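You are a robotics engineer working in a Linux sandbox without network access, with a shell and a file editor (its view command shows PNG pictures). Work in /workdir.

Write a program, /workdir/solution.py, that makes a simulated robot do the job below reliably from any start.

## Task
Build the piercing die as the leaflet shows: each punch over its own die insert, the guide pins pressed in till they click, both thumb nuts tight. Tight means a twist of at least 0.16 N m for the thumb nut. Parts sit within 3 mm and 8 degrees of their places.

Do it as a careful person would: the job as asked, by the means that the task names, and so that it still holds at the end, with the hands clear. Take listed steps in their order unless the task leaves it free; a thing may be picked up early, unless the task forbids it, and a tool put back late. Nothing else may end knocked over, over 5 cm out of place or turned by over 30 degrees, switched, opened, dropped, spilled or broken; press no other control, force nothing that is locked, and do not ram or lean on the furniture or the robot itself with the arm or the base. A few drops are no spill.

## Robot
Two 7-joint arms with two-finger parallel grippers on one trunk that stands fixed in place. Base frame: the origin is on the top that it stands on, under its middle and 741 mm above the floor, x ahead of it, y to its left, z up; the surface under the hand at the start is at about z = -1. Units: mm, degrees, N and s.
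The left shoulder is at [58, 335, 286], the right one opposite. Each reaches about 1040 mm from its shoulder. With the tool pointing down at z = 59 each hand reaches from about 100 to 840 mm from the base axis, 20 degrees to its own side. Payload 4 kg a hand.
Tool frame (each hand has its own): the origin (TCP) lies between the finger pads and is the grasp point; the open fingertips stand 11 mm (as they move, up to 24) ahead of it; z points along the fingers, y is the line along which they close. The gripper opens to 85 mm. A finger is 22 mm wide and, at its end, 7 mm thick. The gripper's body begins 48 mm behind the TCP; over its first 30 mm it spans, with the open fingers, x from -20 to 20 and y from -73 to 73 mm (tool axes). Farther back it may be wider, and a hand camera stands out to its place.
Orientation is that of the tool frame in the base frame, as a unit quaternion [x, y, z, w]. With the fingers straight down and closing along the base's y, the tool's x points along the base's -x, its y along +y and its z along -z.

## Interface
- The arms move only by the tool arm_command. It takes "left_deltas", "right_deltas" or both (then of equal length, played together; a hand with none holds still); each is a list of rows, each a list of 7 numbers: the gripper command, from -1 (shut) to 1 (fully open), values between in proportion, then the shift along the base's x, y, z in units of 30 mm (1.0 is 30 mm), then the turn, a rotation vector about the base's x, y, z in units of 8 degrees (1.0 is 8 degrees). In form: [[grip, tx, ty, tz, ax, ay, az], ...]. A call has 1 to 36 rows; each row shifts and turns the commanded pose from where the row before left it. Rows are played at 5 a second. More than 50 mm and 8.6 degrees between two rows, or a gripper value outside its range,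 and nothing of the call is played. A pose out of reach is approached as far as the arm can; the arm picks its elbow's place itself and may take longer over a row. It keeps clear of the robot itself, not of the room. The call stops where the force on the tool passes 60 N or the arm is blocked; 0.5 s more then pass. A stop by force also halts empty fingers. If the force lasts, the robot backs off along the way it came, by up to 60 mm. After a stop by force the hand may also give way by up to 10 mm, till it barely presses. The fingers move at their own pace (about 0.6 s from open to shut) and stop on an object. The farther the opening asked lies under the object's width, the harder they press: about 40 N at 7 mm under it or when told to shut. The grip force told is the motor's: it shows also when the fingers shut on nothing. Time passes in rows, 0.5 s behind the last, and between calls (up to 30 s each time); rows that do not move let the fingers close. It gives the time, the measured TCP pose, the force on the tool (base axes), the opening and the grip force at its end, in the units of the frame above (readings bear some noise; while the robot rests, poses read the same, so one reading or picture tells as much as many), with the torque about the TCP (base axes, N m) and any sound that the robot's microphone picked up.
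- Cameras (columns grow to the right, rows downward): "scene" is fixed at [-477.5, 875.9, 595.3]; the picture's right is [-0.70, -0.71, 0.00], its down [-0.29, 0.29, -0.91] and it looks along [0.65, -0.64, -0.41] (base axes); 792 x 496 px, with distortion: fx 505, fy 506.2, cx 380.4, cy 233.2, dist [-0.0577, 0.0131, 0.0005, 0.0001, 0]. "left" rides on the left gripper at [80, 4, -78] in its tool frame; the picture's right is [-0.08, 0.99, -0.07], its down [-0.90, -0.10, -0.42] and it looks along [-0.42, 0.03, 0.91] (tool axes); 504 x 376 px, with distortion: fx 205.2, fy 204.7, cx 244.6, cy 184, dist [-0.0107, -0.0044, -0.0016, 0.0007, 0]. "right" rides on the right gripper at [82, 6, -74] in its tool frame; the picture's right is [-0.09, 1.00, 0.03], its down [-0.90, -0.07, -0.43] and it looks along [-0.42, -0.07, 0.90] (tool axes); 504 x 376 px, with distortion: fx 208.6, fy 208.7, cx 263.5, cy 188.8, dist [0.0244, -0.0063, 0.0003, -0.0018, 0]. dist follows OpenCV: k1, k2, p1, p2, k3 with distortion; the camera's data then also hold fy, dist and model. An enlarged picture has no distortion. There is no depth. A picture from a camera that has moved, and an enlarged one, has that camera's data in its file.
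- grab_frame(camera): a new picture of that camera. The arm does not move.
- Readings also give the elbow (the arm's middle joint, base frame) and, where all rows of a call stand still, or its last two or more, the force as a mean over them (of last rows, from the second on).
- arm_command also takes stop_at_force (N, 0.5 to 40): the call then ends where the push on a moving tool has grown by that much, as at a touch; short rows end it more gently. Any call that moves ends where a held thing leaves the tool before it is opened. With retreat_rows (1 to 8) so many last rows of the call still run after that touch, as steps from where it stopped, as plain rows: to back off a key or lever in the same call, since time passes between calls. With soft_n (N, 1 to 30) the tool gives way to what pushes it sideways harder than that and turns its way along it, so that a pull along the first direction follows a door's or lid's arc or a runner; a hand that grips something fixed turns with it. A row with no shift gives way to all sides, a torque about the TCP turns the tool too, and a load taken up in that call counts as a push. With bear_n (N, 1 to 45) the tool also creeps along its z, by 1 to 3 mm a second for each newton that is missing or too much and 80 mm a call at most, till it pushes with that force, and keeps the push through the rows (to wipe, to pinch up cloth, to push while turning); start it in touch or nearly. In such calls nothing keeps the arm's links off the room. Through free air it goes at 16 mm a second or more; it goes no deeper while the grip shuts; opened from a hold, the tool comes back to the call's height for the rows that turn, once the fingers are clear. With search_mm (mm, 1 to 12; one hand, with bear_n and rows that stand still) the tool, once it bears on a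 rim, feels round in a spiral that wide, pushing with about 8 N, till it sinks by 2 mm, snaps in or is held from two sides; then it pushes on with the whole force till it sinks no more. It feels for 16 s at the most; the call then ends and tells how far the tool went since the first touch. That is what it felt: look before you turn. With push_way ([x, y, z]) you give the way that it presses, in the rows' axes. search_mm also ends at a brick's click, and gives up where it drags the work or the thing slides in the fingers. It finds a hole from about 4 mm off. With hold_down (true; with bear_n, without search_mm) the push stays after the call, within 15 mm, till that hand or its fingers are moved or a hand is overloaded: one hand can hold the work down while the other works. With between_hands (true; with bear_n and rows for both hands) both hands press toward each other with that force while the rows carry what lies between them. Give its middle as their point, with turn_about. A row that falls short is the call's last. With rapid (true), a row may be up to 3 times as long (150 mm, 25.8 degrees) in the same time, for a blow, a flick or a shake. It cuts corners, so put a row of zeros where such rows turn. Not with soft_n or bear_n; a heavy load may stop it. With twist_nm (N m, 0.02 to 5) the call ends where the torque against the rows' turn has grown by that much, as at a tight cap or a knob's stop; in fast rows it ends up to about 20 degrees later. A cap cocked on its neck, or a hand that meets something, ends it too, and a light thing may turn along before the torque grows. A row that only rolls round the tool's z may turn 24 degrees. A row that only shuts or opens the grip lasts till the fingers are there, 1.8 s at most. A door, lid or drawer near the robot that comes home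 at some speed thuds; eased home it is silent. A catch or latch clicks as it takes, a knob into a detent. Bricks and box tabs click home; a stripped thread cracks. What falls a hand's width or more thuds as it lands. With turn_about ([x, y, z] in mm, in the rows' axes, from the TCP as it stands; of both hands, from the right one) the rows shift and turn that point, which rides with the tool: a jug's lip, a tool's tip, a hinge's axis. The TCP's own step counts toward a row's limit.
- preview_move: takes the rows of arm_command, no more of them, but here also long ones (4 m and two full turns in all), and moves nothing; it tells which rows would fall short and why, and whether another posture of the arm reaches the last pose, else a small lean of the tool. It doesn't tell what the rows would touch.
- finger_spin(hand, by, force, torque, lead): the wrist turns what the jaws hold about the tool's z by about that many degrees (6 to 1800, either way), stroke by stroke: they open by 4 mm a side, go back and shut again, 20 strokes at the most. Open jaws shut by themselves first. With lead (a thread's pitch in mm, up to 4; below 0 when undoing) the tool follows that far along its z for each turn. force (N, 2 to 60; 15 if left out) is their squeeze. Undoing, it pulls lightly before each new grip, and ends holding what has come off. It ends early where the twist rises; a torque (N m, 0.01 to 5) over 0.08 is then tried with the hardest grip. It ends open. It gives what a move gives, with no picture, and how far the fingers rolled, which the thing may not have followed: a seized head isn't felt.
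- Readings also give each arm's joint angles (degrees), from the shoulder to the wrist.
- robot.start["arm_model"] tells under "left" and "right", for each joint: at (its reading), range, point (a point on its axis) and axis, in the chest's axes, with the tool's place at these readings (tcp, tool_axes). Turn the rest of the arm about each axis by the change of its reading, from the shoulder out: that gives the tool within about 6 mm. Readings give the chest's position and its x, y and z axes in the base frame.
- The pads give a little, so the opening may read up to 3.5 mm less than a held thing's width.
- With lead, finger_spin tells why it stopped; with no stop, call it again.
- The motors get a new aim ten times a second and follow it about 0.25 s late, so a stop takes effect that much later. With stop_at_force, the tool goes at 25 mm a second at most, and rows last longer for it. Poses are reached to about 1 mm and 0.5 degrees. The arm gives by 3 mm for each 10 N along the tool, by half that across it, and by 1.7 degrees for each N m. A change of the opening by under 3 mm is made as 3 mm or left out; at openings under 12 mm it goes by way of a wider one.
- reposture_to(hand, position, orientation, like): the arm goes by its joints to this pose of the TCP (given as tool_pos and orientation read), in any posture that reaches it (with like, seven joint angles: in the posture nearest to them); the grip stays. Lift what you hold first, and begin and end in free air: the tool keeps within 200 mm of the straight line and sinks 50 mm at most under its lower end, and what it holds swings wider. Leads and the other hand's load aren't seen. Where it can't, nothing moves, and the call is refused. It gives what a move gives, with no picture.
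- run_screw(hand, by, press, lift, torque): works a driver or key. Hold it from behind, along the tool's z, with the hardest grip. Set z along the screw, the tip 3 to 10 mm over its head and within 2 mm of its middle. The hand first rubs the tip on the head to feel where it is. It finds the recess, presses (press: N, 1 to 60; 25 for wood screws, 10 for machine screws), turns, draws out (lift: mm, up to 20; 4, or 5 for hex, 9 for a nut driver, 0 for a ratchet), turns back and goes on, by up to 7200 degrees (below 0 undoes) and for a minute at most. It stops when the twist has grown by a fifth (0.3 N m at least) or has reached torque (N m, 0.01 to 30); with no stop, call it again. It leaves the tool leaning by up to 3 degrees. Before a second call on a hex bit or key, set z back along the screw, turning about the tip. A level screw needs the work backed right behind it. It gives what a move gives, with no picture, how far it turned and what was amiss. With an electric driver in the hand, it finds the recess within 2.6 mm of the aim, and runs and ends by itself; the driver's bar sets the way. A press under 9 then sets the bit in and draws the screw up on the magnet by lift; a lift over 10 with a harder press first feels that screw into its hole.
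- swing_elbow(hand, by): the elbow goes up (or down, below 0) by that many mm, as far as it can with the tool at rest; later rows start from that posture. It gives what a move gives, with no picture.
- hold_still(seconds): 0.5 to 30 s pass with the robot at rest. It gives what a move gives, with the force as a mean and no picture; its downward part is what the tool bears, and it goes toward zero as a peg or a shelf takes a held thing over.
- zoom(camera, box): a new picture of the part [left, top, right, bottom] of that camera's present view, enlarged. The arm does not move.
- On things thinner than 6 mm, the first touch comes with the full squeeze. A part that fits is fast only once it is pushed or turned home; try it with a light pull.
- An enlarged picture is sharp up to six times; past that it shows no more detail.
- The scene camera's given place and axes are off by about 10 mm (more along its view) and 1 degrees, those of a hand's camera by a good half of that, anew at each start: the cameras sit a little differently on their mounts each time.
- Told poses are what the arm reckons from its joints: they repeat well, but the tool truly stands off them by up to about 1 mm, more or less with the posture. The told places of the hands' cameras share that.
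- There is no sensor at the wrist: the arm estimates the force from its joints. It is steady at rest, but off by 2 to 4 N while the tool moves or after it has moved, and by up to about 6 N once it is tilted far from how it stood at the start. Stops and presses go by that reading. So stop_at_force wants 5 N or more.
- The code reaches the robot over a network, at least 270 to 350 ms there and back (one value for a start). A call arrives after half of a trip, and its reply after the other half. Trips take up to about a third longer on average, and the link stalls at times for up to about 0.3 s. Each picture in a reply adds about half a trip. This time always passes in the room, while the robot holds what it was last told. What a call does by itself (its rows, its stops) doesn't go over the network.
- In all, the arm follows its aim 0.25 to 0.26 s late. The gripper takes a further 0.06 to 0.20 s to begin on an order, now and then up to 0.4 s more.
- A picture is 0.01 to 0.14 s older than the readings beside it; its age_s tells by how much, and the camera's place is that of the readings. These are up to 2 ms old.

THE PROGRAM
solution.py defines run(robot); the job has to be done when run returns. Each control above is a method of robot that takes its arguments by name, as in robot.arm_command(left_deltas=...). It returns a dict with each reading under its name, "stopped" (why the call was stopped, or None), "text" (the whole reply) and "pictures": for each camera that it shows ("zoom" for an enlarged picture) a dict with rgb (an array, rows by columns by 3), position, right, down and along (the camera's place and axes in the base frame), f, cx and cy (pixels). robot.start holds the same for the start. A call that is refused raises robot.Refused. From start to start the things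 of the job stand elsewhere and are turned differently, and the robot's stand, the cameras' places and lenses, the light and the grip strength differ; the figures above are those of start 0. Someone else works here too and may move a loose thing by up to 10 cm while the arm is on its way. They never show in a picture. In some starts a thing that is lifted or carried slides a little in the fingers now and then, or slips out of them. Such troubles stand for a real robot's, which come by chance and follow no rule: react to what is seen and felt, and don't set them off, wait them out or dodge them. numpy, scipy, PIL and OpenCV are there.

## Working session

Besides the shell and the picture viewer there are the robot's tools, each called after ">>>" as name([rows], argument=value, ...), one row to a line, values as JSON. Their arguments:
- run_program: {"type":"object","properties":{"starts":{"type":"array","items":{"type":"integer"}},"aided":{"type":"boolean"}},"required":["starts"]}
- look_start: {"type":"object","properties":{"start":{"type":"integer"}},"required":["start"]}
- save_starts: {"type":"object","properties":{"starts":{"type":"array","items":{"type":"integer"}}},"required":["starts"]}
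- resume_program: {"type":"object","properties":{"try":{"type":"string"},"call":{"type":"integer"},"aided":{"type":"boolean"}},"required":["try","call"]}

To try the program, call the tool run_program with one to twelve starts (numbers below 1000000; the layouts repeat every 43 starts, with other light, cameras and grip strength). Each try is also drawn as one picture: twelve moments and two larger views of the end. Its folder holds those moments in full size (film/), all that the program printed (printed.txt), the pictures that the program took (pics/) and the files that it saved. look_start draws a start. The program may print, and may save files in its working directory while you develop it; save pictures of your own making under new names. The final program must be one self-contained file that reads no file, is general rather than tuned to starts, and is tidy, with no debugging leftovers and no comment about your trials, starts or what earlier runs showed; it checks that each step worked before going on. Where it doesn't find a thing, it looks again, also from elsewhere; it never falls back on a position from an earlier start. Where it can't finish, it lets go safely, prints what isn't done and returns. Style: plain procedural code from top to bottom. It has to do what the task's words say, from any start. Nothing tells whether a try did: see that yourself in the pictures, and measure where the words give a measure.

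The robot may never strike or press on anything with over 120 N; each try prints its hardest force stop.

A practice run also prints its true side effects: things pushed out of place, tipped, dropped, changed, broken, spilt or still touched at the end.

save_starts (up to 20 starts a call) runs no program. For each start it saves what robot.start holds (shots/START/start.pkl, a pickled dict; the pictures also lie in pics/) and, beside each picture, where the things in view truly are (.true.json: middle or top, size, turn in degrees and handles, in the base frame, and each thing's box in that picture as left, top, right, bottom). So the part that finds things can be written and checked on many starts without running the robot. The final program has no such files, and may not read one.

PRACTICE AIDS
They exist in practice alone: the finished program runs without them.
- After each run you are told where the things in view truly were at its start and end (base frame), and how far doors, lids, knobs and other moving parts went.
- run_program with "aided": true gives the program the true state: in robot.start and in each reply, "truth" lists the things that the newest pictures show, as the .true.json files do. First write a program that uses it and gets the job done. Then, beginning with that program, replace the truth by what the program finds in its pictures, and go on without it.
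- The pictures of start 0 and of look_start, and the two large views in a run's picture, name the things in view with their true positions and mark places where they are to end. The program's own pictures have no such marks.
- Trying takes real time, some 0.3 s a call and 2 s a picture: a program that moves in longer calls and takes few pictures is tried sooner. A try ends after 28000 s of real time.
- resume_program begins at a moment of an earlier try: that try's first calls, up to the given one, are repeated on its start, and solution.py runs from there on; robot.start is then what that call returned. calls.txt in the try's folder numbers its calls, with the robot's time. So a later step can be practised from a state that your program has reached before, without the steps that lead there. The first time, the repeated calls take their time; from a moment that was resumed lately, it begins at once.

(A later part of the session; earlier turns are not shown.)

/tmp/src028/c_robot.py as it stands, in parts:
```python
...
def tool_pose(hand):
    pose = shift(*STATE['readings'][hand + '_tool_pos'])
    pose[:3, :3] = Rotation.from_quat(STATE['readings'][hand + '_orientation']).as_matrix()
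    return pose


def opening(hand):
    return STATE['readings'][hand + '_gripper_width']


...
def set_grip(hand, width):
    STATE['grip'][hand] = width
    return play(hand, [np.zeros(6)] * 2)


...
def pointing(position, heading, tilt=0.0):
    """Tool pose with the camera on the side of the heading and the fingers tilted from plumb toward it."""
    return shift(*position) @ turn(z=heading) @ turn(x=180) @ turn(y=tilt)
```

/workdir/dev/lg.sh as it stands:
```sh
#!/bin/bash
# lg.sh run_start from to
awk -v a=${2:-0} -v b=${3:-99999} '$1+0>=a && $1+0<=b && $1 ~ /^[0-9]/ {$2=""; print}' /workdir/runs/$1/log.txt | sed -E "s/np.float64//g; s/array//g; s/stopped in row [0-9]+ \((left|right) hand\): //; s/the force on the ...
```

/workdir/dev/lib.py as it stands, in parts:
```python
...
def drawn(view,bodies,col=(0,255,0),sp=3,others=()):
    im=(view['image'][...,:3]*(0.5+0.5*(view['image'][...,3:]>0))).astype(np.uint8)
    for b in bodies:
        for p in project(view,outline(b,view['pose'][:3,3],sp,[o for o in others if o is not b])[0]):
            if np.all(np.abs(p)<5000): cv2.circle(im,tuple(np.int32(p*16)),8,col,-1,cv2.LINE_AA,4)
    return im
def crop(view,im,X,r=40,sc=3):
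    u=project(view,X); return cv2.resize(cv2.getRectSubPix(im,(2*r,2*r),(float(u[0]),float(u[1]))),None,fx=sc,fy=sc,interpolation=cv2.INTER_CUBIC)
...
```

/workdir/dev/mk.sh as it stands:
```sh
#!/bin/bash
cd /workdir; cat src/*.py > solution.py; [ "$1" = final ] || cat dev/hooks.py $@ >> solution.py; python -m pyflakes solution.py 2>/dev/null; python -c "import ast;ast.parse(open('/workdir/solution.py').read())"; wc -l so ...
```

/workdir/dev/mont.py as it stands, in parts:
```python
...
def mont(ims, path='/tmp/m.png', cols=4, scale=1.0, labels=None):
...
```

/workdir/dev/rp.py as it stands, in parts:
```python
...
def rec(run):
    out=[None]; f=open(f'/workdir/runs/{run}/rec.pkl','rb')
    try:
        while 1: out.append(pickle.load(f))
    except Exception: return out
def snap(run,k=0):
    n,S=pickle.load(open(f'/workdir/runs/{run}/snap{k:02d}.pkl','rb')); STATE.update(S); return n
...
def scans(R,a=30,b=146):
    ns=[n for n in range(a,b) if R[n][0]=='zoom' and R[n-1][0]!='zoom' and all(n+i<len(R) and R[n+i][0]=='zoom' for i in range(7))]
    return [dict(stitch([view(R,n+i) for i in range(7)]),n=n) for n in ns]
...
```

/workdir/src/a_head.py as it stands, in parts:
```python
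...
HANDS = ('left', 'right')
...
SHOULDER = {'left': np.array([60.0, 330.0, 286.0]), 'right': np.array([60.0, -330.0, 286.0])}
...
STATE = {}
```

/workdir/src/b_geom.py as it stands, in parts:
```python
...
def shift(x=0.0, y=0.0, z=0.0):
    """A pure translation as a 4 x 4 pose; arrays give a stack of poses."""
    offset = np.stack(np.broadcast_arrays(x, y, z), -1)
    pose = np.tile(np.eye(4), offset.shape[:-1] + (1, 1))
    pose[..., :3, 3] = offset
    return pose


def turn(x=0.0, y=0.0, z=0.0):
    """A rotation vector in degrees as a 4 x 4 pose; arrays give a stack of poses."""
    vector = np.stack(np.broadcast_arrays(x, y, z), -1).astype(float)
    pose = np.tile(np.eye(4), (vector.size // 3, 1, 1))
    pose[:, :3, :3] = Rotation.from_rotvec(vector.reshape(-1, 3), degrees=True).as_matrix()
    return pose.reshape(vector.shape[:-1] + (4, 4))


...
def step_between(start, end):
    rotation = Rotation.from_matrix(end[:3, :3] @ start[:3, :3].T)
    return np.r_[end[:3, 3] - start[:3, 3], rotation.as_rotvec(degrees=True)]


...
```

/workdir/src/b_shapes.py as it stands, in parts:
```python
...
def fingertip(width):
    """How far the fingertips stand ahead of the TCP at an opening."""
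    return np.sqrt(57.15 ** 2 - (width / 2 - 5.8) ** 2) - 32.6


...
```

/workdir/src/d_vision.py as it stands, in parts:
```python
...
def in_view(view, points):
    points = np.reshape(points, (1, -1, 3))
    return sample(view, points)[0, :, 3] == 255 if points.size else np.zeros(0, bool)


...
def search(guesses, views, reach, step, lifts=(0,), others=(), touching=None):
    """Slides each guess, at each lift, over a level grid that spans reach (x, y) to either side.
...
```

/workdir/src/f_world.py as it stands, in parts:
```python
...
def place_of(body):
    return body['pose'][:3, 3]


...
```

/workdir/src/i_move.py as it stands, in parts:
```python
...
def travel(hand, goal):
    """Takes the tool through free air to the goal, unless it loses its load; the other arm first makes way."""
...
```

```bash
cd /workdir; W=230 dev/lg.sh 031_start42 690 912 | grep -v "locate_shoe\| shoe \|< set_aside\|< shove\|> shove" | head -56; grep -h "held thing left" runs/0{24,28,31}*/log.txt | cut -c1-150
```

```text
692 . arm {saf12} [121.2 441.0 67.0] F [-0.2 0.1 0.5] w 30.8
694 recheck (v694) -> True <spacer [107.1 445.1 5.8 h2.1] m0.74/246>
697 . arm {saf12} [115.9 445.3 67.3] F [-1.1 0.2 0.6] w 53.5
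699 recheck (v699) -> True <spacer [109.3 444.8 7.1 t0.3 h2.1] m0.82/246>
701 . arm {saf8} [122.2 444.9 25.8] F [-0.4 0.1 0.5] w 35.6
702 recheck (v699 v702) -> True <spacer [109.2 444.7 7.0 t0.2 h-0.4] m0.84/492>
705 < pick_up -> <plan left c16.5 w24 gap12 grip[1.4 -0.0 23.5 t142.0 h-0.0] target[185.2 -17.4 31.9 h-22.3]> cpu2
706 . arm {} [122.7 443.7 209.4] F [-1.4 0.3 -1.3] w 0.0 heard: thud the held thing left the tool
706 travel left [197.3 -22.3 161.9 t142.0 h-22.3] -> False
706 < line_up -> False
706 > put_down left ([109.3 444.8 7.1 t0.3 h-0.3])
708 < put_down -> None
708 < fit_part -> False cpu2
708 > seek
732 find_parts (v710 v718 v726) (spacer) (-70.2 223.8) (289.8 663.8) 0.5 -> () missing []
732 < seek -> None cpu2
732 > fit_part <spacer [120.3 347.4 5.7 h-0.0] m0.69/622> (spacer (78 0 8) 89) fn
732 REFUSED reposture_to it found no way there; nothing moved
734 . arm {} [139.5 355.3 106.3] F [0.2 1.4 -0.3] w 8.1 left hand out of reach approached as far as the arm can: row 28 (row 28: the arm would meet the robot's body; short by 5.0 mm and 4.0 degrees)
735 . arm {saf8} [139.6 355.0 105.2] F [-0.6 1.4 0.1] w 8.1
735 travel left [130.5 350.2 69.3 t142.0 h15.0] -> False
735 < pick_up -> None
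735 < fit_part -> False
735 > seek
759 find_parts (v737 v745 v753) (spacer) (-59.7 127.4) (300.3 567.4) 0.5 -> () missing []
759 < seek -> None cpu3
759 > set_aside <spacer [119.3 347.2 5.7 h-1.6] m0.68/625> fn 31.9
759 access_to_spot <spacer [119.3 347.2 5.7 h-1.6] m0.68/625> fn 31.9 -> None cpu6
759 > fit_part <spacer [119.3 347.2 5.7 h-1.6] m0.68/625> (spacer (78 0 8) 89) fn
759 REFUSED reposture_to it found no way there; nothing moved
761 . arm {} [142.1 350.1 105.5] F [-0.1 0.6 0.1] w 8.1 left hand out of reach approached as far as the arm can: row 28 (row 28: the arm would meet the robot's body; short by 6.0 mm and 3.0 degrees)
762 . arm {saf8} [142.2 350.2 105.5] F [-0.1 0.6 0.0] w 8.1
762 travel left [131.0 353.6 67.1 t142.0 h28.4] -> False
762 < pick_up -> None
762 < fit_part -> False
762 > seek
786 find_parts (v764 v772 v780) (spacer) (-60.7 127.2) (299.3 567.2) 0.5 -> () missing []
786 < seek -> None cpu2
786 > set_aside <spacer [119.3 347.2 5.7 h-3.8] m0.68/625> fn 51.1
786 access_to_spot <spacer [119.3 347.2 5.7 h-3.8] m0.68/625> fn 51.1 -> None cpu6
786 > fit_part <spacer [119.3 347.2 5.7 h-3.8] m0.68/625> (spacer (78 0 8) 89) fn
786 REFUSED reposture_to it found no way there; nothing moved
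788 . arm {} [141.4 347.0 103.8] F [-0.2 -0.2 -0.3] w 8.1 left hand out of reach approached as far as the arm can: row 28 (row 28: the arm would meet the robot's body; short by 5.0 mm and 3.0 degrees)
789 . arm {saf8} [141.4 346.9 103.9] F [-0.4 -0.2 -0.1] w 8.1
789 travel left [132.4 349.8 67.1 t142.0 h11.2] -> False
789 < pick_up -> None
789 < fit_part -> False
789 > seek
813 find_parts (v791 v799 v807) (spacer) (-60.7 127.2) (299.3 567.2) 0.5 -> ([137.3 340.2 17.8] [-36.7 517.2 17.8]) missing ['spacer']
910 find_parts (v815 v823 v831 v839) (spacer) (20 -727.1) (680 652.9) -> () missing []
910 < seek -> None cpu13
910 > set_aside <spacer [118.7 347.1 5.6 t0.7 h0.4] m0.63/417> fn
910 access_to_spot <spacer [118.7 347.1 5.6 t0.7 h0.4] m0.63/417> fn inf -> fn cpu6
910 < pick_up -> None cpu2
910 > set_aside <spacer [118.7 347.1 5.6 t0.7 h0.4] m0.63/417> fn
910 access_to_spot <spacer [118.7 347.1 5.6 t0.7 h0.4] m0.63/417> fn inf -> fn cpu6
 157  260.7      . arm {} [232.0, 214.2, 173.7] F [0.3, 0.2, -2.3] M -0.18 w 0.0 heard: thud stopped in row 3 (left hand): the held thing left the too
 336  616.8      . rep {} [424.0, -58.5, 133.8] F [0.1, -1.3, -1.7] M -0.04 w 0.0 heard: thud stopped (left hand): the held thing left the tool; the c
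 396  741.7     . arm {} [426.3, -79.9, 61.5] F [2.2, 0.8, 4.1] M -0.14 w 0.0 stopped in row 5 (right hand): the held thing left the tool; the command
 550 1021.8      . arm {} [194.7, -242.3, 133.8] F [3.0, 0.3, 2.0] M -0.08 w 0.0 stopped in row 2 (right hand): the held thing left the tool; the comm
 935 1775.0      . rep {} [114.4, -597.5, 174.2] F [0.1, 0.3, -1.3] M 0.2 w 0.0 heard: thud stopped (right hand): the held thing left the tool; the co
 735 1288.9      . arm {} [385.2, -442.4, 168.5] F [0.7, -1.3, 0.3] M -0.06 w 21.6 stopped in row 4 (right hand): the held thing left the tool; the co
 724 1234.9     . arm {} [395.5, -408.0, 71.5] F [-1.4, 1.0, 0.6] M -0.08 w 0.0 stopped in row 5 (right hand): the held thing left the tool; the comma
 292  494.2      . arm {} [516.1, 433.9, 175.8] F [-0.9, -0.7, -0.7] M 0.08 w 0.0 stopped in row 4 (left hand): the held thing left the tool; the comm
 408  708.0      . rep {} [421.4, -4.4, 214.6] F [-0.3, -0.1, -0.4] M -0.02 w 0.0 heard: thud stopped (left hand): the held thing left the tool; the c
 924 2562.5      . arm {} [294.4, 153.3, 224.9] F [0.5, 1.3, -0.9] M 0.24 w 0.0 stopped in row 2 (right hand): the held thing left the tool; the comma
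 961 2621.7     . arm {} [288.5, 145.2, 170.0] F [0.5, 0.5, 1.1] M 0.03 w 0.0 stopped in row 5 (right hand): the held thing left the tool; the command
 997 2673.0     . arm {} [288.4, 145.8, 166.5] F [0.8, -0.2, -1.0] M -0.09 w 0.0 stopped in row 5 (left hand): the held thing left the tool; the comma
1033 2727.2     . arm {} [287.7, 146.2, 171.6] F [1.0, 0.6, 0.6] M -0.09 w 0.0 stopped in row 5 (right hand): the held thing left the tool; the comman
1069 2777.3     . arm {} [287.7, 145.8, 166.3] F [1.0, -0.2, -1.9] M -0.05 w 0.0 stopped in row 5 (left hand): the held thing left the tool; the comma
1105 2830.8     . arm {} [287.5, 145.9, 171.1] F [0.1, 0.7, 0.6] M -0.14 w 0.0 stopped in row 5 (right hand): the held thing left the tool; the comman
1141 2886.8     . arm {} [287.2, 146.7, 165.6] F [-0.3, -1.8, -0.4] M 0.06 w 0.0 stopped in row 5 (left hand): the held thing left the tool; the comma
1177 2944.8     . arm {} [286.6, 145.3, 170.6] F [-1.1, -0.3, 0.0] M -0.02 w 0.0 stopped in row 5 (right hand): the held thing left the tool; the comm
1213 3002.4     . arm {} [287.5, 145.5, 166.2] F [1.2, -1.0, -0.6] M 0.02 w 0.0 stopped in row 5 (left hand): the held thing left the tool; the comman
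1248 3055.1     . arm {} [286.3, 146.3, 165.3] F [1.4, 1.4, -1.7] M -0.02 w 0.0 stopped in row 5 (left hand): the held thing left the tool; the comman
1284 3114.1     . arm {} [286.7, 146.3, 169.6] F [0.4, -0.2, 0.3] M 0.09 w 0.0 stopped in row 5 (right hand): the held thing left the tool; the comman
1321 3180.5     . arm {} [287.0, 146.0, 169.6] F [-0.3, 0.6, 0.5] M 0.01 w 0.0 stopped in row 5 (right hand): the held thing left the tool; the comman
1357 3231.9     . arm {} [286.4, 146.4, 166.1] F [1.1, -0.1, -0.4] M -0.02 w 0.0 stopped in row 5 (left hand): the held thing left the tool; the comma
1393 3284.2     . arm {} [286.6, 146.5, 169.2] F [0.2, -0.8, 0.2] M -0.07 w 0.0 stopped in row 5 (right hand): the held thing left the tool; the comma
1435 3384.9     . arm {} [286.3, 146.3, 166.6] F [0.1, -0.7, -1.2] M 0.01 w 0.0 stopped in row 5 (left hand): the held thing left the tool; the comman
1471 3446.9     . arm {} [286.6, 145.6, 169.5] F [0.0, 0.5, 0.5] M 0.09 w 0.0 stopped in row 5 (right hand): the held thing left the tool; the command
1507 3498.1     . arm {} [286.7, 145.7, 166.3] F [0.2, -0.7, -0.9] M 0.13 w 0.0 stopped in row 5 (left hand): the held thing left the tool; the comman
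1542 3551.0     . arm {} [286.6, 147.1, 166.3] F [0.1, -1.3, -1.5] M -0.04 w 0.0 stopped in row 5 (left hand): the held thing left the tool; the comma
1578 3611.0     . arm {} [286.8, 146.3, 169.0] F [-0.2, -0.6, 0.1] M 0.22 w 0.0 stopped in row 5 (right hand): the held thing left the tool; the comma
1361 2032.8      . rep {} [265.1, 157.8, 210.2] F [0.9, 2.5, 0.6] M -0.04 w 0.0 heard: thud stopped (left hand): the held thing left the tool; the com
 386  679.8      . rep {} [452.3, 251.7, 138.4] F [-0.1, 1.4, 1.8] M -0.26 w 0.0 heard: thud stopped (left hand): the held thing left the tool; the co
 424  734.5      . rep {} [456.5, 253.6, 98.5] F [2.5, 1.8, 2.3] M -0.21 w 0.0 stopped (left hand): the held thing left the tool; the commanded pose i
 483  842.4      . arm {} [429.2, 120.8, 138.6] F [1.5, -0.8, 2.3] M 0.18 w 0.0 stopped in row 3 (right hand): the held thing left the tool; the comma
 787 1373.4      . rep {} [205.6, -70.3, 98.0] F [2.6, 1.0, -1.6] M -0.25 w 0.0 stopped (left hand): the held thing left the tool; the commanded pose 
 432  780.8     . arm {} [115.6, 212.9, 69.4] F [0.3, 0.1, -0.4] M 0.16 w 0.0 stopped in row 5 (left hand): the held thing left the tool; the commande
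 248  401.1      . rep {} [397.2, 245.3, 170.1] F [2.4, 0.8, -0.3] M 0.22 w 0.0 heard: thud stopped (left hand): the held thing left the tool; the com
 734 1327.8      . rep {} [313.1, -166.9, 177.7] F [1.9, -0.9, -1.4] M 0.23 w 0.0 heard: thud stopped (left hand): the held thing left the tool; the c
 158  272.4      . rep {} [265.4, -85.5, 223.6] F [0.3, -0.6, 0.1] M -0.19 w 0.0 heard: thud stopped (left hand): the held thing left the tool; the co
 632 1248.8      . arm {} [541.9, -473.0, 142.7] F [-0.2, 0.1, 0.5] M -0.22 w 8.4 stopped in row 3 (right hand): the held thing left the tool; the com
 837 1613.1     . arm {} [476.8, 180.4, 71.5] F [-0.9, 0.0, 0.5] M -0.37 w 0.0 stopped in row 5 (left hand): the held thing left the tool; the command
 925 1775.3      . rep {} [249.6, -15.3, 171.0] F [1.3, -0.8, 0.4] M 0.05 w 0.0 heard: thud stopped (right hand): the held thing left the tool; the co
1000 2119.1      . arm {} [259.5, -522.4, 211.4] F [0.3, 0.2, 0.3] M -0.01 w 0.0 heard: thud stopped in row 5 (right hand): the held thing left the to
 950 1603.1      . rep {} [354.9, 43.9, 230.5] F [-0.5, 0.4, 0.3] M 0.06 w 0.0 heard: thud stopped (right hand): the held thing left the tool; the com
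1126 2155.2      . rep {} [372.8, 160.6, 114.1] F [-1.7, -0.1, 1.0] M 0.0 w 0.0 stopped (right hand): the held thing left the tool; the commanded pose
 308  557.5     . arm {} [332.5, 240.8, 75.4] F [0.5, 0.8, 0.4] M -0.04 w 0.0 stopped in row 5 (right hand): the held thing left the tool; the command
 198  333.4      . arm {} [296.3, -0.8, 137.2] F [0.2, 0.6, -0.8] M 0.0 w 0.0 stopped in row 2 (left hand): the held thing left the tool; the commande
 372  706.5      . arm {'stop_at_force': 12} [258.5, -225.8, 77.5] F [-1.0, 2.5, 1.2] M 0.29 w 0.0 stopped in row 11 (right hand): the held thing left
 299  535.6      . rep {} [418.9, 255.0, 171.3] F [1.8, -0.7, -1.7] M -0.28 w 0.0 heard: thud stopped (left hand): the held thing left the tool; the c
 642 1221.0     . arm {} [444.8, -438.7, 74.6] F [1.0, 0.3, 0.7] M -0.06 w 0.0 stopped in row 5 (right hand): the held thing left the tool; the comman
 336  550.0      . rep {} [248.2, -155.1, 178.5] F [-1.3, 0.1, 1.2] M -0.04 w 0.0 heard: thud stopped (left hand): the held thing left the tool; the c
 573  921.1      . arm {'stop_at_force': 12} [235.1, 36.2, 156.3] F [-0.8, 1.1, 0.6] M 0.11 w 0.0 heard: thud stopped in row 3 (left hand): the held t
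 706 1227.1      . arm {} [122.7, 443.7, 209.4] F [-1.4, 0.3, -1.3] M -0.1 w 0.0 heard: thud stopped in row 5 (left hand): the held thing left the too
```

```bash
cd /workdir; cat > dev/slips.py <<'E'
import re,glob,sys,numpy as np
out=[]
for f in sorted(glob.glob('/workdir/runs/%s/log.txt'%(sys.argv[1] if len(sys.argv)>1 else '0*'))):
    L=open(f).read().split('\n'); kind=None; tp=0; last=[]
    for i,l in enumerate(L):
        if m:=re.search(r'> pick_up <([a-z ]+) \[(\S+) (\S+)',l): kind=m[1]; src=(float(m[2]),float(m[3]))
        if 'recheck' in l: tp=float(l.split()[1])
        if 'held thing left' in l:
            if '024_start25' in f and int(l.split()[0])>930: continue
            m=re.search(r'\. (\w+) \{.*?\} \[(\S+), (\S+), (\S+)\]',l); p=np.array(m.groups()[1:],float)
            found=None
            for k in range(i,min(len(L),i+900)):
                if m2:=re.search(r'> (fit_part|set_aside) <'+kind+r' \[(\S+) (\S+) (\S+) t(\S+)',L[k]): break
            # last listing before k
            c=[]
            for j in range(k,i,-1):
                if 'find_parts' in L[j]: break
                if m3:=re.match(r'\s+<'+kind+r' \[(\S+) (\S+) (\S+) t(\S+)',L[j]): c.append(np.array(m3.groups(),float))
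            if c: q=c[0]; out.append((p[2],f.split('/')[3],kind,m[1],round(float(l.split()[1])-tp),p[:2].round(),round(np.linalg.norm(q[:2]-p[:2])),q[:2].round(),q[3]))
            else: out.append((p[2],f.split('/')[3],kind,m[1],round(float(l.split()[1])-tp),p[:2].round(),'LOST'))
for o in sorted(out,key=lambda o:o[0]): print(*o)
E
python dev/slips.py
```

```text
54.3 018_start18 guide pin arm 17 [315. 106.] 45 [271. 115.] 90.0
60.9 023_start13 thumb nut arm 6 [348.   5.] 9 [340.   1.] 0.0
61.5 024_start17 guide pin arm 5 [426. -80.] 21 [416. -99.] 90.0
61.9 022_start13 thumb nut arm 6 [339.   0.] 2 [340.   2.] 0.0
62.6 022_start8 guide pin arm 20 [423. -13.] 48 [442.  31.] 90.0
64.4 018_start18 thumb nut arm 5 [ 200. -336.] 12 [ 188. -340.] 0.0
64.9 018_start0 guide pin arm 15 [246.  43.] 34 [273.  64.] 180.0
65.8 021_start5 spacer arm 5 [217. 534.] 10 [207. 537.] 0.0
66.7 018_start3 guide pin arm 5 [306. 371.] 17 [296. 384.] 90.0
69.4 028_start29 spacer arm 5 [116. 213.] 8 [112. 220.] 0.0
71.5 024_start23 backing plate arm 5 [ 396. -408.] 3 [ 395. -405.] 0.0
71.5 031_start36 collar arm 6 [477. 180.] 0 [477. 180.] 0.0
74.6 031_start40 holder plate arm 6 [ 445. -439.] 0 [ 444. -439.] 1.4
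74.7 022_start13 backing plate arm 5 [ 334. -530.] 5 [ 332. -525.] 0.0
75.4 031_start38 guide pin arm 5 [332. 241.] 36 [330. 277.] 90.0
77.5 031_start39 guide pin arm 20 [ 258. -226.] 176 [ 119. -332.] 90.0
78.2 022_start10 thumb nut arm 6 [ 380. -120.] 2 [ 381. -118.] 0.0
83.9 017_start9 square insert arm 5 [320. 352.] 26 [330. 376.] 90.0
87.5 018_start0 small insert arm 5 [180. 596.] 4 [178. 593.] 0.0
96.9 017_start18 square insert rep 9 [272. 219.] 5 [274. 223.] 0.0
98.0 028_start28 collar rep 7 [206. -70.] 6 [202. -76.] 90.0
98.5 028_start28 guide pin rep 11 [456. 254.] 54 [509. 268.] 90.0
114.1 031_start37 thumb nut rep 10 [373. 161.] 6 [368. 164.] 0.0
115.6 021_start5 collar rep 8 [300.  48.] 19 [283.  39.] 0.0
116.7 022_start8 square punch arm 5 [342. 369.] 32 [320. 392.] 85.1
118.1 012_start9 guide pin arm 101 [422. 418.] 22 [442. 428.] 90.0
119.5 017_start18 square punch arm 5 [222. 418.] 306 [195. 113.] 68.8
133.8 024_start17 guide pin rep 12 [424. -58.] 118 [ 425. -176.] 180.0
133.8 024_start17 guide pin arm 7 [ 195. -242.] 65 [ 130. -235.] 180.0
136.7 018_start7 guide pin rep 11 [441. 395.] 139 [440. 256.] 90.0
137.2 031_start39 square insert arm 6 [296.  -1.] 25 [318. -13.] 90.0
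138.4 028_start28 guide pin rep 11 [452. 252.] 106 [459. 357.] 90.0
138.6 028_start28 guide pin arm 7 [429. 121.] 44 [426. 165.] 90.0
142.7 031_start36 holder plate arm 6 [ 542. -473.] 3 [ 545. -473.] 0.0
143.3 019_start9 thumb nut arm 7 [219. -80.] 61 [278. -93.] 0.0
143.4 018_start9 guide pin rep 10 [480. 206.] 63 [444. 154.] 90.0
144.0 018_start9 thumb nut arm 7 [220. -78.] 50 [270. -84.] 0.0
146.2 021_start7 holder plate arm 6 [490. -77.] 6 [496. -77.] 2.9
156.3 031_start42 guide pin arm 19 [235.  36.] 196 [318. 214.] 90.0
168.5 024_start21 backing plate arm 7 [ 385. -442.] 3 [ 388. -441.] 0.0
169.1 021_start6 spacer arm 7 [248. 435.] 9 [242. 430.] 0.0
170.1 031_start34 large insert rep 9 [397. 245.] 30 [401. 275.] 0.0
171.0 031_start36 thumb nut rep 12 [250. -15.] 5 [248. -20.] 0.0
171.3 031_start40 large insert rep 9 [419. 255.] 14 [419. 269.] 0.0
172.1 022_start13 thumb nut rep 14 [242. -11.] 42 [261. -48.] 0.0
173.5 022_start13 thumb nut arm 8 [ 177. -568.] 67 [ 115. -595.] 0.0
173.7 024_start17 small insert arm 7 [232. 214.] 16 [247. 222.] 90.0
174.2 024_start17 collar rep 9 [ 114. -598.] 5 [ 110. -596.] 0.0
174.8 017_start15 collar arm 7 [ 245. -439.] 70 [ 304. -476.] 0.0
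175.6 017_start15 small insert rep 8 [205. 166.] 25 [181. 159.] 0.0
175.8 024_start25 guide pin arm 7 [516. 434.] 46 [486. 468.] 90.0
176.4 022_start10 thumb nut arm 7 [220.  38.] 51 [175.  60.] 0.0
176.7 012_start18 large insert rep 9 [344. 282.] 148 [310. 137.] 180.0
176.9 017_start15 small insert rep 9 [237. 108.] 13 [226. 115.] 0.0
177.7 031_start34 backing plate rep 8 [ 313. -167.] 14 [ 307. -180.] 4.4
178.5 031_start42 guide pin rep 11 [ 248. -155.] 236 [ 484. -144.] 93.7
178.6 018_start18 spring rep 9 [443. 449.] 14 [437. 462.] 0.0
179.4 022_start10 spacer rep 10 [352.  81.] 17 [348.  64.] 0.0
182.2 021_start5 small punch arm 6 [323. 591.] 2 [325. 591.] 0.0
182.6 021_start4 small punch rep 11 [409. 259.] LOST
204.7 018_start18 large punch arm 7 [350. 324.] 4 [346. 324.] 0.0
209.4 031_start42 spacer arm 7 [123. 444.] 96 [120. 347.] 0.0
210.2 028_start27 square punch rep 9 [265. 158.] 5 [263. 163.] 0.0
211.4 031_start36 thumb nut arm 7 [ 260. -522.] LOST
214.6 024_start25 guide pin rep 13 [421.  -4.] 111 [357. -95.] 87.2
214.7 017_start7 square punch arm 6 [257. 483.] 11 [267. 479.] 39.5
223.6 031_start36 small insert rep 10 [265. -86.] 111 [319.  12.] 90.0
224.9 024_start25 thumb nut arm 8 [294. 153.] 10 [289. 145.] 0.0
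230.5 031_start37 large punch rep 10 [355.  44.] 128 [458. -33.] 85.8
```

```bash
cd /workdir; cat > /tmp/a.py <<'E'
import re,glob,numpy as np
fs=sorted(glob.glob('/workdir/runs/0[1-3]*/log.txt')); print(len(fs))
for f in fs:
    last=None; step='explore'
    for l in open(f):
        if m:=re.search(r'> do_step \(([a-z ]+)',l): step=m[1]
        if m:=re.search(r'(?:True|\'|False) ?<shoe \[(\S+) (\S+) \S+ t\S+ h(\S+)\]',l):
            p=np.array(m.groups(),float)
            if last is not None and np.linalg.norm(p[:2]-last[:2])>8: print(f.split('/')[3],l.split()[:2],step,last,p)
            last=p
E
python /tmp/a.py; grep -h "preview" -r runs/*/printed.txt 2>/dev/null | head -3; grep -l preview_move runs/*/solution.py | head -3
```

```text
67
018_start1 ['469', '807.4'] stripper plate  [279.1 -94.1  98.8] [270.7 -59.5  98.6]
018_start1 ['480', '827.6'] stripper plate  [270.5 -58.1  98.6] [276.  -95.2  98.6]
021_start2 ['764', '1587.6'] thumb nut  [356.9 161.8 -90.6] [363.8 201.5 -91.9]
```

```bash
cd /workdir/dev; cat > /tmp/a.py <<'E'
exec(open('/workdir/dev/rp.py').read())
ims=[]
for run,k,a,b,X in (('031_start39',3,374,521,(119,-332,4)),('031_start42',6,708,910,(119,348,6))):
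    R=rec(run); snap(run,k); V=scans(R,a,b); X=np.array(X,float)
    V=sorted([v for v in V if in_view(v,X).all()],key=lambda v:np.linalg.norm(place_of(v)-X-(100,0,0)))[:3]
    for v in V: ims.append(crop(v,drawn(v,STATE['robot parts'][1:]),X,110,2))
mont(ims,cols=3)
E
python /tmp/a.py
```

```text
(no output)
```

View /tmp/m.png

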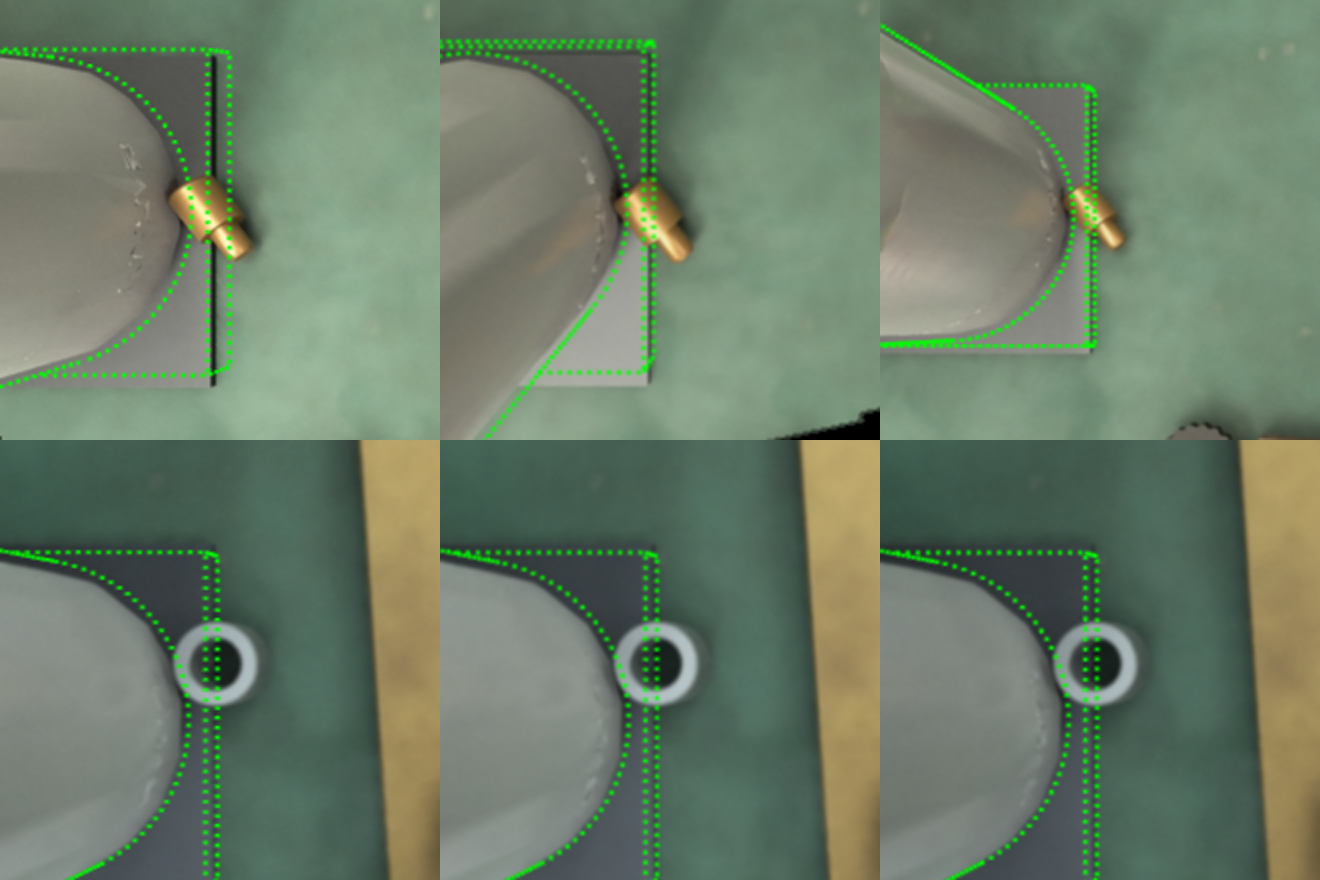

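```bash
cd /workdir/dev; cat > /tmp/x.py <<'E'
import re
def prev(hand,poses):
    rows=[]; g=float(np.clip(STATE['grip'][hand]/42.5-1,-1,1))
    for a,b in zip([STATE['aim'][hand],*poses],poses): rows.append([g]+(step_between(a,b)/(30,30,30,8,8,8)).tolist())
    return STATE['robot'].preview_move(**{hand+'_deltas':rows})
def _run(robot):
    n,S=_pk.load(open('/workdir/runs/031_start35/snap00.pkl','rb')); STATE.update(S); STATE['robot']=robot; STATE['readings'].update(robot.start)
    STATE['aim']={h:tool_pose(h) for h in HANDS}; STATE['grip']={h:opening(h) for h in HANDS}
    out=[]
    hand='right'; C=SHOULDER['right']*(1,1,0)
    for w in (0,36):
      for tilt in (38,52):
        P=lambda r,z:shift(*C)@turn(z=-60)@pointing((r,0,z),180,tilt)@shift(z=-fingertip(w))
        travel(hand,P(130,120)); set_grip(hand,w)
        t=_tm.time(); r=prev(hand,[P(130,5)]+[P(x,5) for x in range(90,38,-3)])
        print(w,tilt,_tm.time()-t,{k:v for k,v in r.items() if k!='text'}.keys(),r['text'])
E
./mk.sh /tmp/x.py; grep -c . ../runs/031_start35/calls.txt; python -c "
import pickle;print(pickle.load(open('/workdir/runs/031_start35/snap00.pkl','rb'))[0])"; W=150 ./lg.sh 031_start39 529 600 | grep "\. arm\|\. rep" | cut -c1-90
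```

```text
2035 solution.py
849
145
529 . arm {saf12} [138.1 -363.9 86.9] F [-2.1 1.0 0.3] w 8.0 right hand out of reach appro
530 . arm {} [138.3 -363.7 87.8] F [-1.7 0.9 1.5] w 8.0 right hand out of reach approached
534 . arm {} [138.0 -297.1 98.0] F [1.6 1.9 -1.9] w 22.4 left hand out of reach approached
535 . arm {saf8} [137.9 -297.4 97.9] F [1.5 1.6 -1.6] w 22.4
539 . arm {} [137.3 -363.7 97.8] F [-1.8 1.1 0.2] w 8.0 right hand out of reach approached
540 . arm {saf8} [137.6 -363.9 97.8] F [-2.0 1.0 0.3] w 8.0
544 . arm {} [137.5 -297.2 97.9] F [-0.2 0.1 -2.8] w 22.4 left hand out of reach approache
545 . arm {saf8} [137.5 -297.0 98.0] F [-0.4 0.0 -3.4] w 22.4
546 . arm {} [141.1 -295.8 260.3] F [1.3 0.5 -1.9] w 22.4 left hand out of reach approache
548 . arm {} [137.1 -294.2 252.2] F [1.0 1.8 -3.1] w 22.4 left hand out of reach approache
551 . arm {} [138.3 -364.9 97.8] F [-0.2 2.7 1.2] w 8.0 right hand out of reach approached
552 . arm {saf8} [138.1 -364.9 97.7] F [-0.1 3.4 1.7] w 8.0
556 . arm {} [137.3 -296.9 97.9] F [1.1 0.5 -0.9] w 22.4 left hand out of reach approached
557 . arm {saf8} [137.6 -296.5 97.8] F [0.3 1.3 0.0] w 22.4
561 . arm {} [138.7 -364.1 97.9] F [-1.0 2.4 2.1] w 8.0 right hand out of reach approached
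562 . arm {saf8} [137.7 -363.7 97.9] F [-1.1 2.4 1.1] w 8.0
566 . arm {} [133.3 -298.4 98.0] F [1.5 1.1 -0.9] w 22.4 left hand out of reach approached
567 . arm {saf8} [132.2 -298.9 98.6] F [1.2 0.8 -0.8] w 22.4
570 . arm {} [137.8 -365.4 98.2] F [-0.8 2.9 0.6] w 8.0 right hand out of reach approached
571 . arm {saf8} [137.8 -365.5 98.1] F [-0.8 2.8 0.5] w 8.0
575 . arm {} [135.9 -290.2 98.4] F [-1.3 0.6 -1.6] w 22.4 left hand out of reach approache
576 . arm {saf8} [135.4 -289.7 98.7] F [0.3 1.4 -2.6] w 22.4
579 . arm {} [132.3 -285.1 235.7] F [1.1 0.2 -0.8] w 22.4 left hand out of reach approache
582 . arm {} [138.0 -364.0 98.3] F [-1.6 3.2 0.8] w 8.0 right hand out of reach approached
583 . arm {saf8} [137.6 -363.9 98.3] F [-1.4 3.1 1.4] w 8.0
```

>>> resume_program(try="031_start35", call=145)

```text
start 35: the program ran to its end; ended at 295 s after 17 calls; force stops 0; side effects: none; picture: runs/032_start35/film.png
truly, at the start (base frame, mm): die shoe middle [377.0, 26.0, 54.0], turned 136.0 degrees; small round die insert middle [164.0, 363.0, 10.0], turned 6.0 degrees; small round piercing punch middle [150.0, 275.0, 26.0], turned -36.0 degrees; square die insert middle [412.0, 451.0, 22.0], turned -96.0 degrees; square piercing punch middle [262.0, 258.0, 26.0], turned -74.0 degrees; large round die insert middle [342.0, 368.0, 22.0], turned 78.0 degrees; large round piercing punch middle [341.0, 240.0, 26.0], turned 108.0 degrees; pillar spacer middle [204.0, 359.0, 19.0], turned 98.0 degrees; urethane spring middle [267.0, 411.0, 24.0], turned -69.0 degrees; pillar spacer middle [204.0, 248.0, 7.0], turned -153.0 degrees; urethane spring middle [380.0, 488.0, 24.0], turned 156.0 degrees; pillar collar middle [147.0, -363.0, 6.0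], turned -37.0 degrees; stripper plate middle [545.0, -296.0, 23.0], turned 98.0 degrees; punch holder plate middle [475.0, -304.0, 24.0], turned 100.0 degrees; backing plate middle [390.0, -334.0, 23.0], turned 114.0 degrees; guide pin middle [356.0, 437.0, 18.0], turned 81.0 degrees
truly, at the end (base frame, mm): die shoe middle [377.0, 26.0, 54.0], turned 136.0 degrees; small round die insert middle [164.0, 363.0, 10.0], turned 6.0 degrees; small round piercing punch middle [150.0, 275.0, 26.0], turned -36.0 degrees; square die insert middle [412.0, 451.0, 22.0], turned -96.0 degrees; square piercing punch middle [262.0, 258.0, 26.0], turned -74.0 degrees; large round die insert middle [342.0, 368.0, 22.0], turned 78.0 degrees; large round piercing punch middle [341.0, 240.0, 26.0], turned 108.0 degrees; pillar spacer middle [204.0, 359.0, 19.0], turned 98.0 degrees; urethane spring middle [267.0, 411.0, 24.0], turned -69.0 degrees; pillar collar middle [133.0, -189.0, 6.0], turned -153.0 degrees; pillar spacer middle [204.0, 248.0, 7.0], turned -153.0 degrees; urethane spring middle [380.0, 488.0, 24.0], turned 156.0 degrees; pillar collar middle [147.0, -363.0, 6.0], turned -37.0 degrees; stripper plate middle [545.0, -296.0, 23.0], turned 98.0 degrees; backing plate middle [390.0, -334.0, 23.0], turned 114.0 degrees; guide pin middle [356.0, 437.0, 18.0], turned 81.0 degrees
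0 38 0.3796358108520508 dict_keys(['stopped', 'right hand would fall short', 'pictures']) right hand would fall short: row 13, 14, 15, 16, 17, 18, 19 (row 13: the arm would meet the robot's body; short by 4.0 mm and 0.0 degrees; no clear posture reaches the last pose from here)
0 52 0.32030773162841797 dict_keys(['stopped', 'every row is in reach', 'pictures']) every row is in reach
36 38 0.34633731842041016 dict_keys(['stopped', 'right hand would fall short', 'pictures']) right hand would fall short: row 13, 14, 15, 16, 17, 18, 19 (row 13: the arm would meet the robot's body; short by 5.0 mm and 0.0 degrees; no clear posture reaches the last pose from here)
36 52 0.23491311073303223 dict_keys(['stopped', 'every row is in reach', 'pictures']) every row is in reach
```

```bash
cd /workdir/dev; cat > /tmp/x.py <<'E'
import re
def prev(hand,poses):
    rows=[]; g=float(np.clip(STATE['grip'][hand]/42.5-1,-1,1))
    for a,b in zip([STATE['aim'][hand],*poses],poses): rows.append([g]+(step_between(a,b)/(30,30,30,8,8,8)).tolist())
    return STATE['robot'].preview_move(**{hand+'_deltas':rows})
def _run(robot):
    n,S=_pk.load(open('/workdir/runs/031_start35/snap00.pkl','rb')); STATE.update(S); STATE['robot']=robot; STATE['readings'].update(robot.start)
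    STATE['aim']={h:tool_pose(h) for h in HANDS}; STATE['grip']={h:opening(h) for h in HANDS}
    out=[]; w=30
    for hand,C,bear,cam in (('right',(60,-330),-60,1),('right',(60,-330),-60,-1),('right',(60,-330),0,1),('right',(60,-330),-110,1),('left',(60,-330),50,1),('left',(60,-330),50,-1),('right',(0,0),-20,1),('right',(0,0),-20,-1),('right',(0,0),15,1)):
      P=lambda r,z,tilt:shift(*C)@turn(z=bear)@pointing((r,0,z),90+90*cam,tilt*cam)@shift(z=-fingertip(w))
      if not travel(hand,P(190,200,38)): print('no travel',hand,C,bear,cam); continue
      for tilt in (12,25,38,48,60):
        line=[]
        for z in (5,30,50,80,120,160,200):
            xs=np.arange(138,39,-3)
            r=prev(hand,[P(220,z,tilt),P(150,z,tilt)]+[P(x,z,tilt) for x in xs]); m=re.search(r"\(row (\d+): (.*?); short by (\S+) mm",r['text'])
            if not m: line.append('-'); lim=0
            elif 'meet' in m[2] and int(m[1])>2: lim=xs[int(m[1])-3]+float(m[3]); line.append('%d'%lim+('' if 'body' in m[2] else '*'))
            else: lim=None; line.append('?%s%s'%(m[1],m[2][:6]))
            out.append((hand,C,bear,cam,tilt,z,lim,r['text']))
        print(hand,C,bear,cam,tilt,' '.join(line))
    _pk.dump(out,open('probe.pkl','wb'))
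E
./mk.sh /tmp/x.py
```

```text
2042 solution.py
```

>>> resume_program(try="031_start35", call=145)

```text
start 35: the program ran to its end; ended at 443 s after 332 calls; force stops 0; side effects: none; picture: runs/033_start35/film.png
truly, at the start (base frame, mm): die shoe middle [377.0, 26.0, 54.0], turned 136.0 degrees; small round die insert middle [164.0, 363.0, 10.0], turned 6.0 degrees; small round piercing punch middle [150.0, 275.0, 26.0], turned -36.0 degrees; square die insert middle [412.0, 451.0, 22.0], turned -96.0 degrees; square piercing punch middle [262.0, 258.0, 26.0], turned -74.0 degrees; large round die insert middle [342.0, 368.0, 22.0], turned 78.0 degrees; large round piercing punch middle [341.0, 240.0, 26.0], turned 108.0 degrees; pillar spacer middle [204.0, 359.0, 19.0], turned 98.0 degrees; urethane spring middle [267.0, 411.0, 24.0], turned -69.0 degrees; pillar spacer middle [204.0, 248.0, 7.0], turned -153.0 degrees; urethane spring middle [380.0, 488.0, 24.0], turned 156.0 degrees; pillar collar middle [147.0, -363.0, 6.0], turned -37.0 degrees; stripper plate middle [545.0, -296.0, 23.0], turned 98.0 degrees; punch holder plate middle [475.0, -304.0, 24.0], turned 100.0 degrees; backing plate middle [390.0, -334.0, 23.0], turned 114.0 degrees; guide pin middle [356.0, 437.0, 18.0], turned 81.0 degrees
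truly, at the end (base frame, mm): die shoe middle [377.0, 26.0, 54.0], turned 136.0 degrees; small round die insert middle [164.0, 363.0, 10.0], turned 6.0 degrees; small round piercing punch middle [150.0, 275.0, 26.0], turned -36.0 degrees; square die insert middle [412.0, 451.0, 22.0], turned -96.0 degrees; square piercing punch middle [262.0, 258.0, 26.0], turned -74.0 degrees; large round die insert middle [342.0, 368.0, 22.0], turned 78.0 degrees; large round piercing punch middle [341.0, 240.0, 26.0], turned 108.0 degrees; pillar spacer middle [204.0, 359.0, 19.0], turned 98.0 degrees; urethane spring middle [267.0, 411.0, 24.0], turned -69.0 degrees; pillar collar middle [133.0, -189.0, 6.0], turned -153.0 degrees; pillar spacer middle [204.0, 248.0, 7.0], turned -153.0 degrees; urethane spring middle [380.0, 488.0, 24.0], turned 156.0 degrees; pillar collar middle [147.0, -363.0, 6.0], turned -37.0 degrees; stripper plate middle [545.0, -296.0, 23.0], turned 98.0 degrees; punch holder plate middle [475.0, -304.0, 24.0], turned 100.0 degrees; backing plate middle [390.0, -334.0, 23.0], turned 114.0 degrees
right (60, -330) -60 1 12 ?2joint  ?2joint  ?2joint  ?3joint  133 150 150
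right (60, -330) -60 1 25 ?16joint  ?18joint  ?19joint  85 87 98 116
right (60, -330) -60 1 38 62 66 66 66 66 66 65
right (60, -330) -60 1 48 - 65 65 65 65 65 60
right (60, -330) -60 1 60 - 63 63 63 63 63 59
right (60, -330) -60 -1 12 ?2joint  ?2joint  ?2joint  ?7joint  ?17joint  83 80
right (60, -330) -60 -1 25 ?20joint  ?21joint  ?23joint  ?26joint  68 68 64
right (60, -330) -60 -1 38 50 66 66 66 66 66 61
right (60, -330) -60 -1 48 - 65 65 65 65 65 60
right (60, -330) -60 -1 60 - 63 63 63 63 63 59
right (60, -330) 0 1 12 ?2joint  ?2joint  ?2joint  ?3joint  133 150 150
right (60, -330) 0 1 25 ?16joint  ?18joint  ?19joint  85 87 98 116
right (60, -330) 0 1 38 61 66 66 66 66 66 65
right (60, -330) 0 1 48 - 65 65 65 65 65 59
right (60, -330) 0 1 60 - 63 63 63 63 63 58
right (60, -330) -110 1 12 ?2joint  ?2joint  ?2joint  ?3joint  133 150 150
right (60, -330) -110 1 25 ?17joint  ?18joint  ?20joint  84 84 98 115
right (60, -330) -110 1 38 57 63 63 63 63 65 64
right (60, -330) -110 1 48 - 62 62 62 62 62 57
right (60, -330) -110 1 60 - 60 60 60 60 60 55
left (60, -330) 50 1 12 123 123 123 127* 132* 135* 123*
left (60, -330) 50 1 25 88 88 90 94* 99* 101* 86*
left (60, -330) 50 1 38 57 63 63 63* 65* 70* 63*
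left (60, -330) 50 1 48 - 61 61 61 61 61 62*
left (60, -330) 50 1 60 - 60 60 60 60 60 60*
left (60, -330) 50 -1 12 85 85 85 85 90* 95* 94*
left (60, -330) 50 -1 25 58 64 64 64 64* 69* 65*
left (60, -330) 50 -1 38 46 63 63 63 63 63 63*
left (60, -330) 50 -1 48 - 61 61 61 61 61 62*
left (60, -330) 50 -1 60 - 60 60 60 60 60 60*
right (0, 0) -20 1 12 75 69 64 57 47 - -
right (0, 0) -20 1 25 53 62 49 - - - -
right (0, 0) -20 1 38 48 60 49 - - - -
right (0, 0) -20 1 48 - 59 49 - - - -
right (0, 0) -20 1 60 - 57 50 - - - -
right (0, 0) -20 -1 12 58 63 48 - - - -
right (0, 0) -20 -1 25 53 62 49 - - - -
right (0, 0) -20 -1 38 48 60 49 - - - -
right (0, 0) -20 -1 48 - 59 49 - - - -
right (0, 0) -20 -1 60 - 57 50 - - - -
right (0, 0) 15 1 12 75 69 65 57 47 - -
right (0, 0) 15 1 25 54 63 50 - - - -
right (0, 0) 15 1 38 48 61 50 - - - -
right (0, 0) 15 1 48 - 60 51 - - - -
right (0, 0) 15 1 60 - 58 51 - - - -
```

```bash
cd /workdir/dev; ls ../runs/031_start39/film; grep "shoe \[" ../runs/031_start39/log.txt | tail -2 | sed -E 's/\(.*\) ->//' ; cat > /tmp/a.py <<'E'
exec(open('/workdir/dev/rp.py').read())
fs=sorted(glob.glob('/workdir/runs/031_start39/film/*.png')); print(fs[-8:],cv2.imread(fs[0]).shape)
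ims=[cv2.resize(cv2.imread(f)[...,::-1],(528,330)) for f in fs[7:12]]
R=rec('030_start27'); snap('028_start27',15); V=scans(R,200,430); X=np.array([0,0,0.])
V=sorted([v for v in V if in_view(v,X).all()],key=lambda v:np.linalg.norm(place_of(v)-X-(160,0,0)))[:4]
for v in V: ims.append(cv2.copyMakeBorder(crop(v,drawn(v,STATE['robot parts'][:1]),X,110,1.5),0,0,0,198,cv2.BORDER_CONSTANT))
mont(ims,cols=3)
E
python /tmp/a.py
```

```text
00_0s.png
01_45s.png
02_93s.png
03_157s.png
04_229s.png
05_321s.png
06_455s.png
07_623s.png
08_865s.png
09_1026s.png
10_1222s.png
11_1374s.png
 423  752.9   locate_shoe  True <shoe [294.4 -242.7 19.3 t0.0 h-58.5] m0.87/2664> 
 521  862.6   locate_shoe  True <shoe [294.8 -242.6 19.5 t0.0 h-58.5] m0.84/9330> 
['/workdir/runs/031_start39/film/04_229s.png', '/workdir/runs/031_start39/film/05_321s.png', '/workdir/runs/031_start39/film/06_455s.png', '/workdir/runs/031_start39/film/07_623s.png', '/workdir/runs/031_start39/film/08_865s.png', '/workdir/runs/031_start39/film/09_1026s.png', '/workdir/runs/031_start39/film/10_1222s.png', '/workdir/runs/031_start39/film/11_1374s.png'] (400, 640, 3)
```

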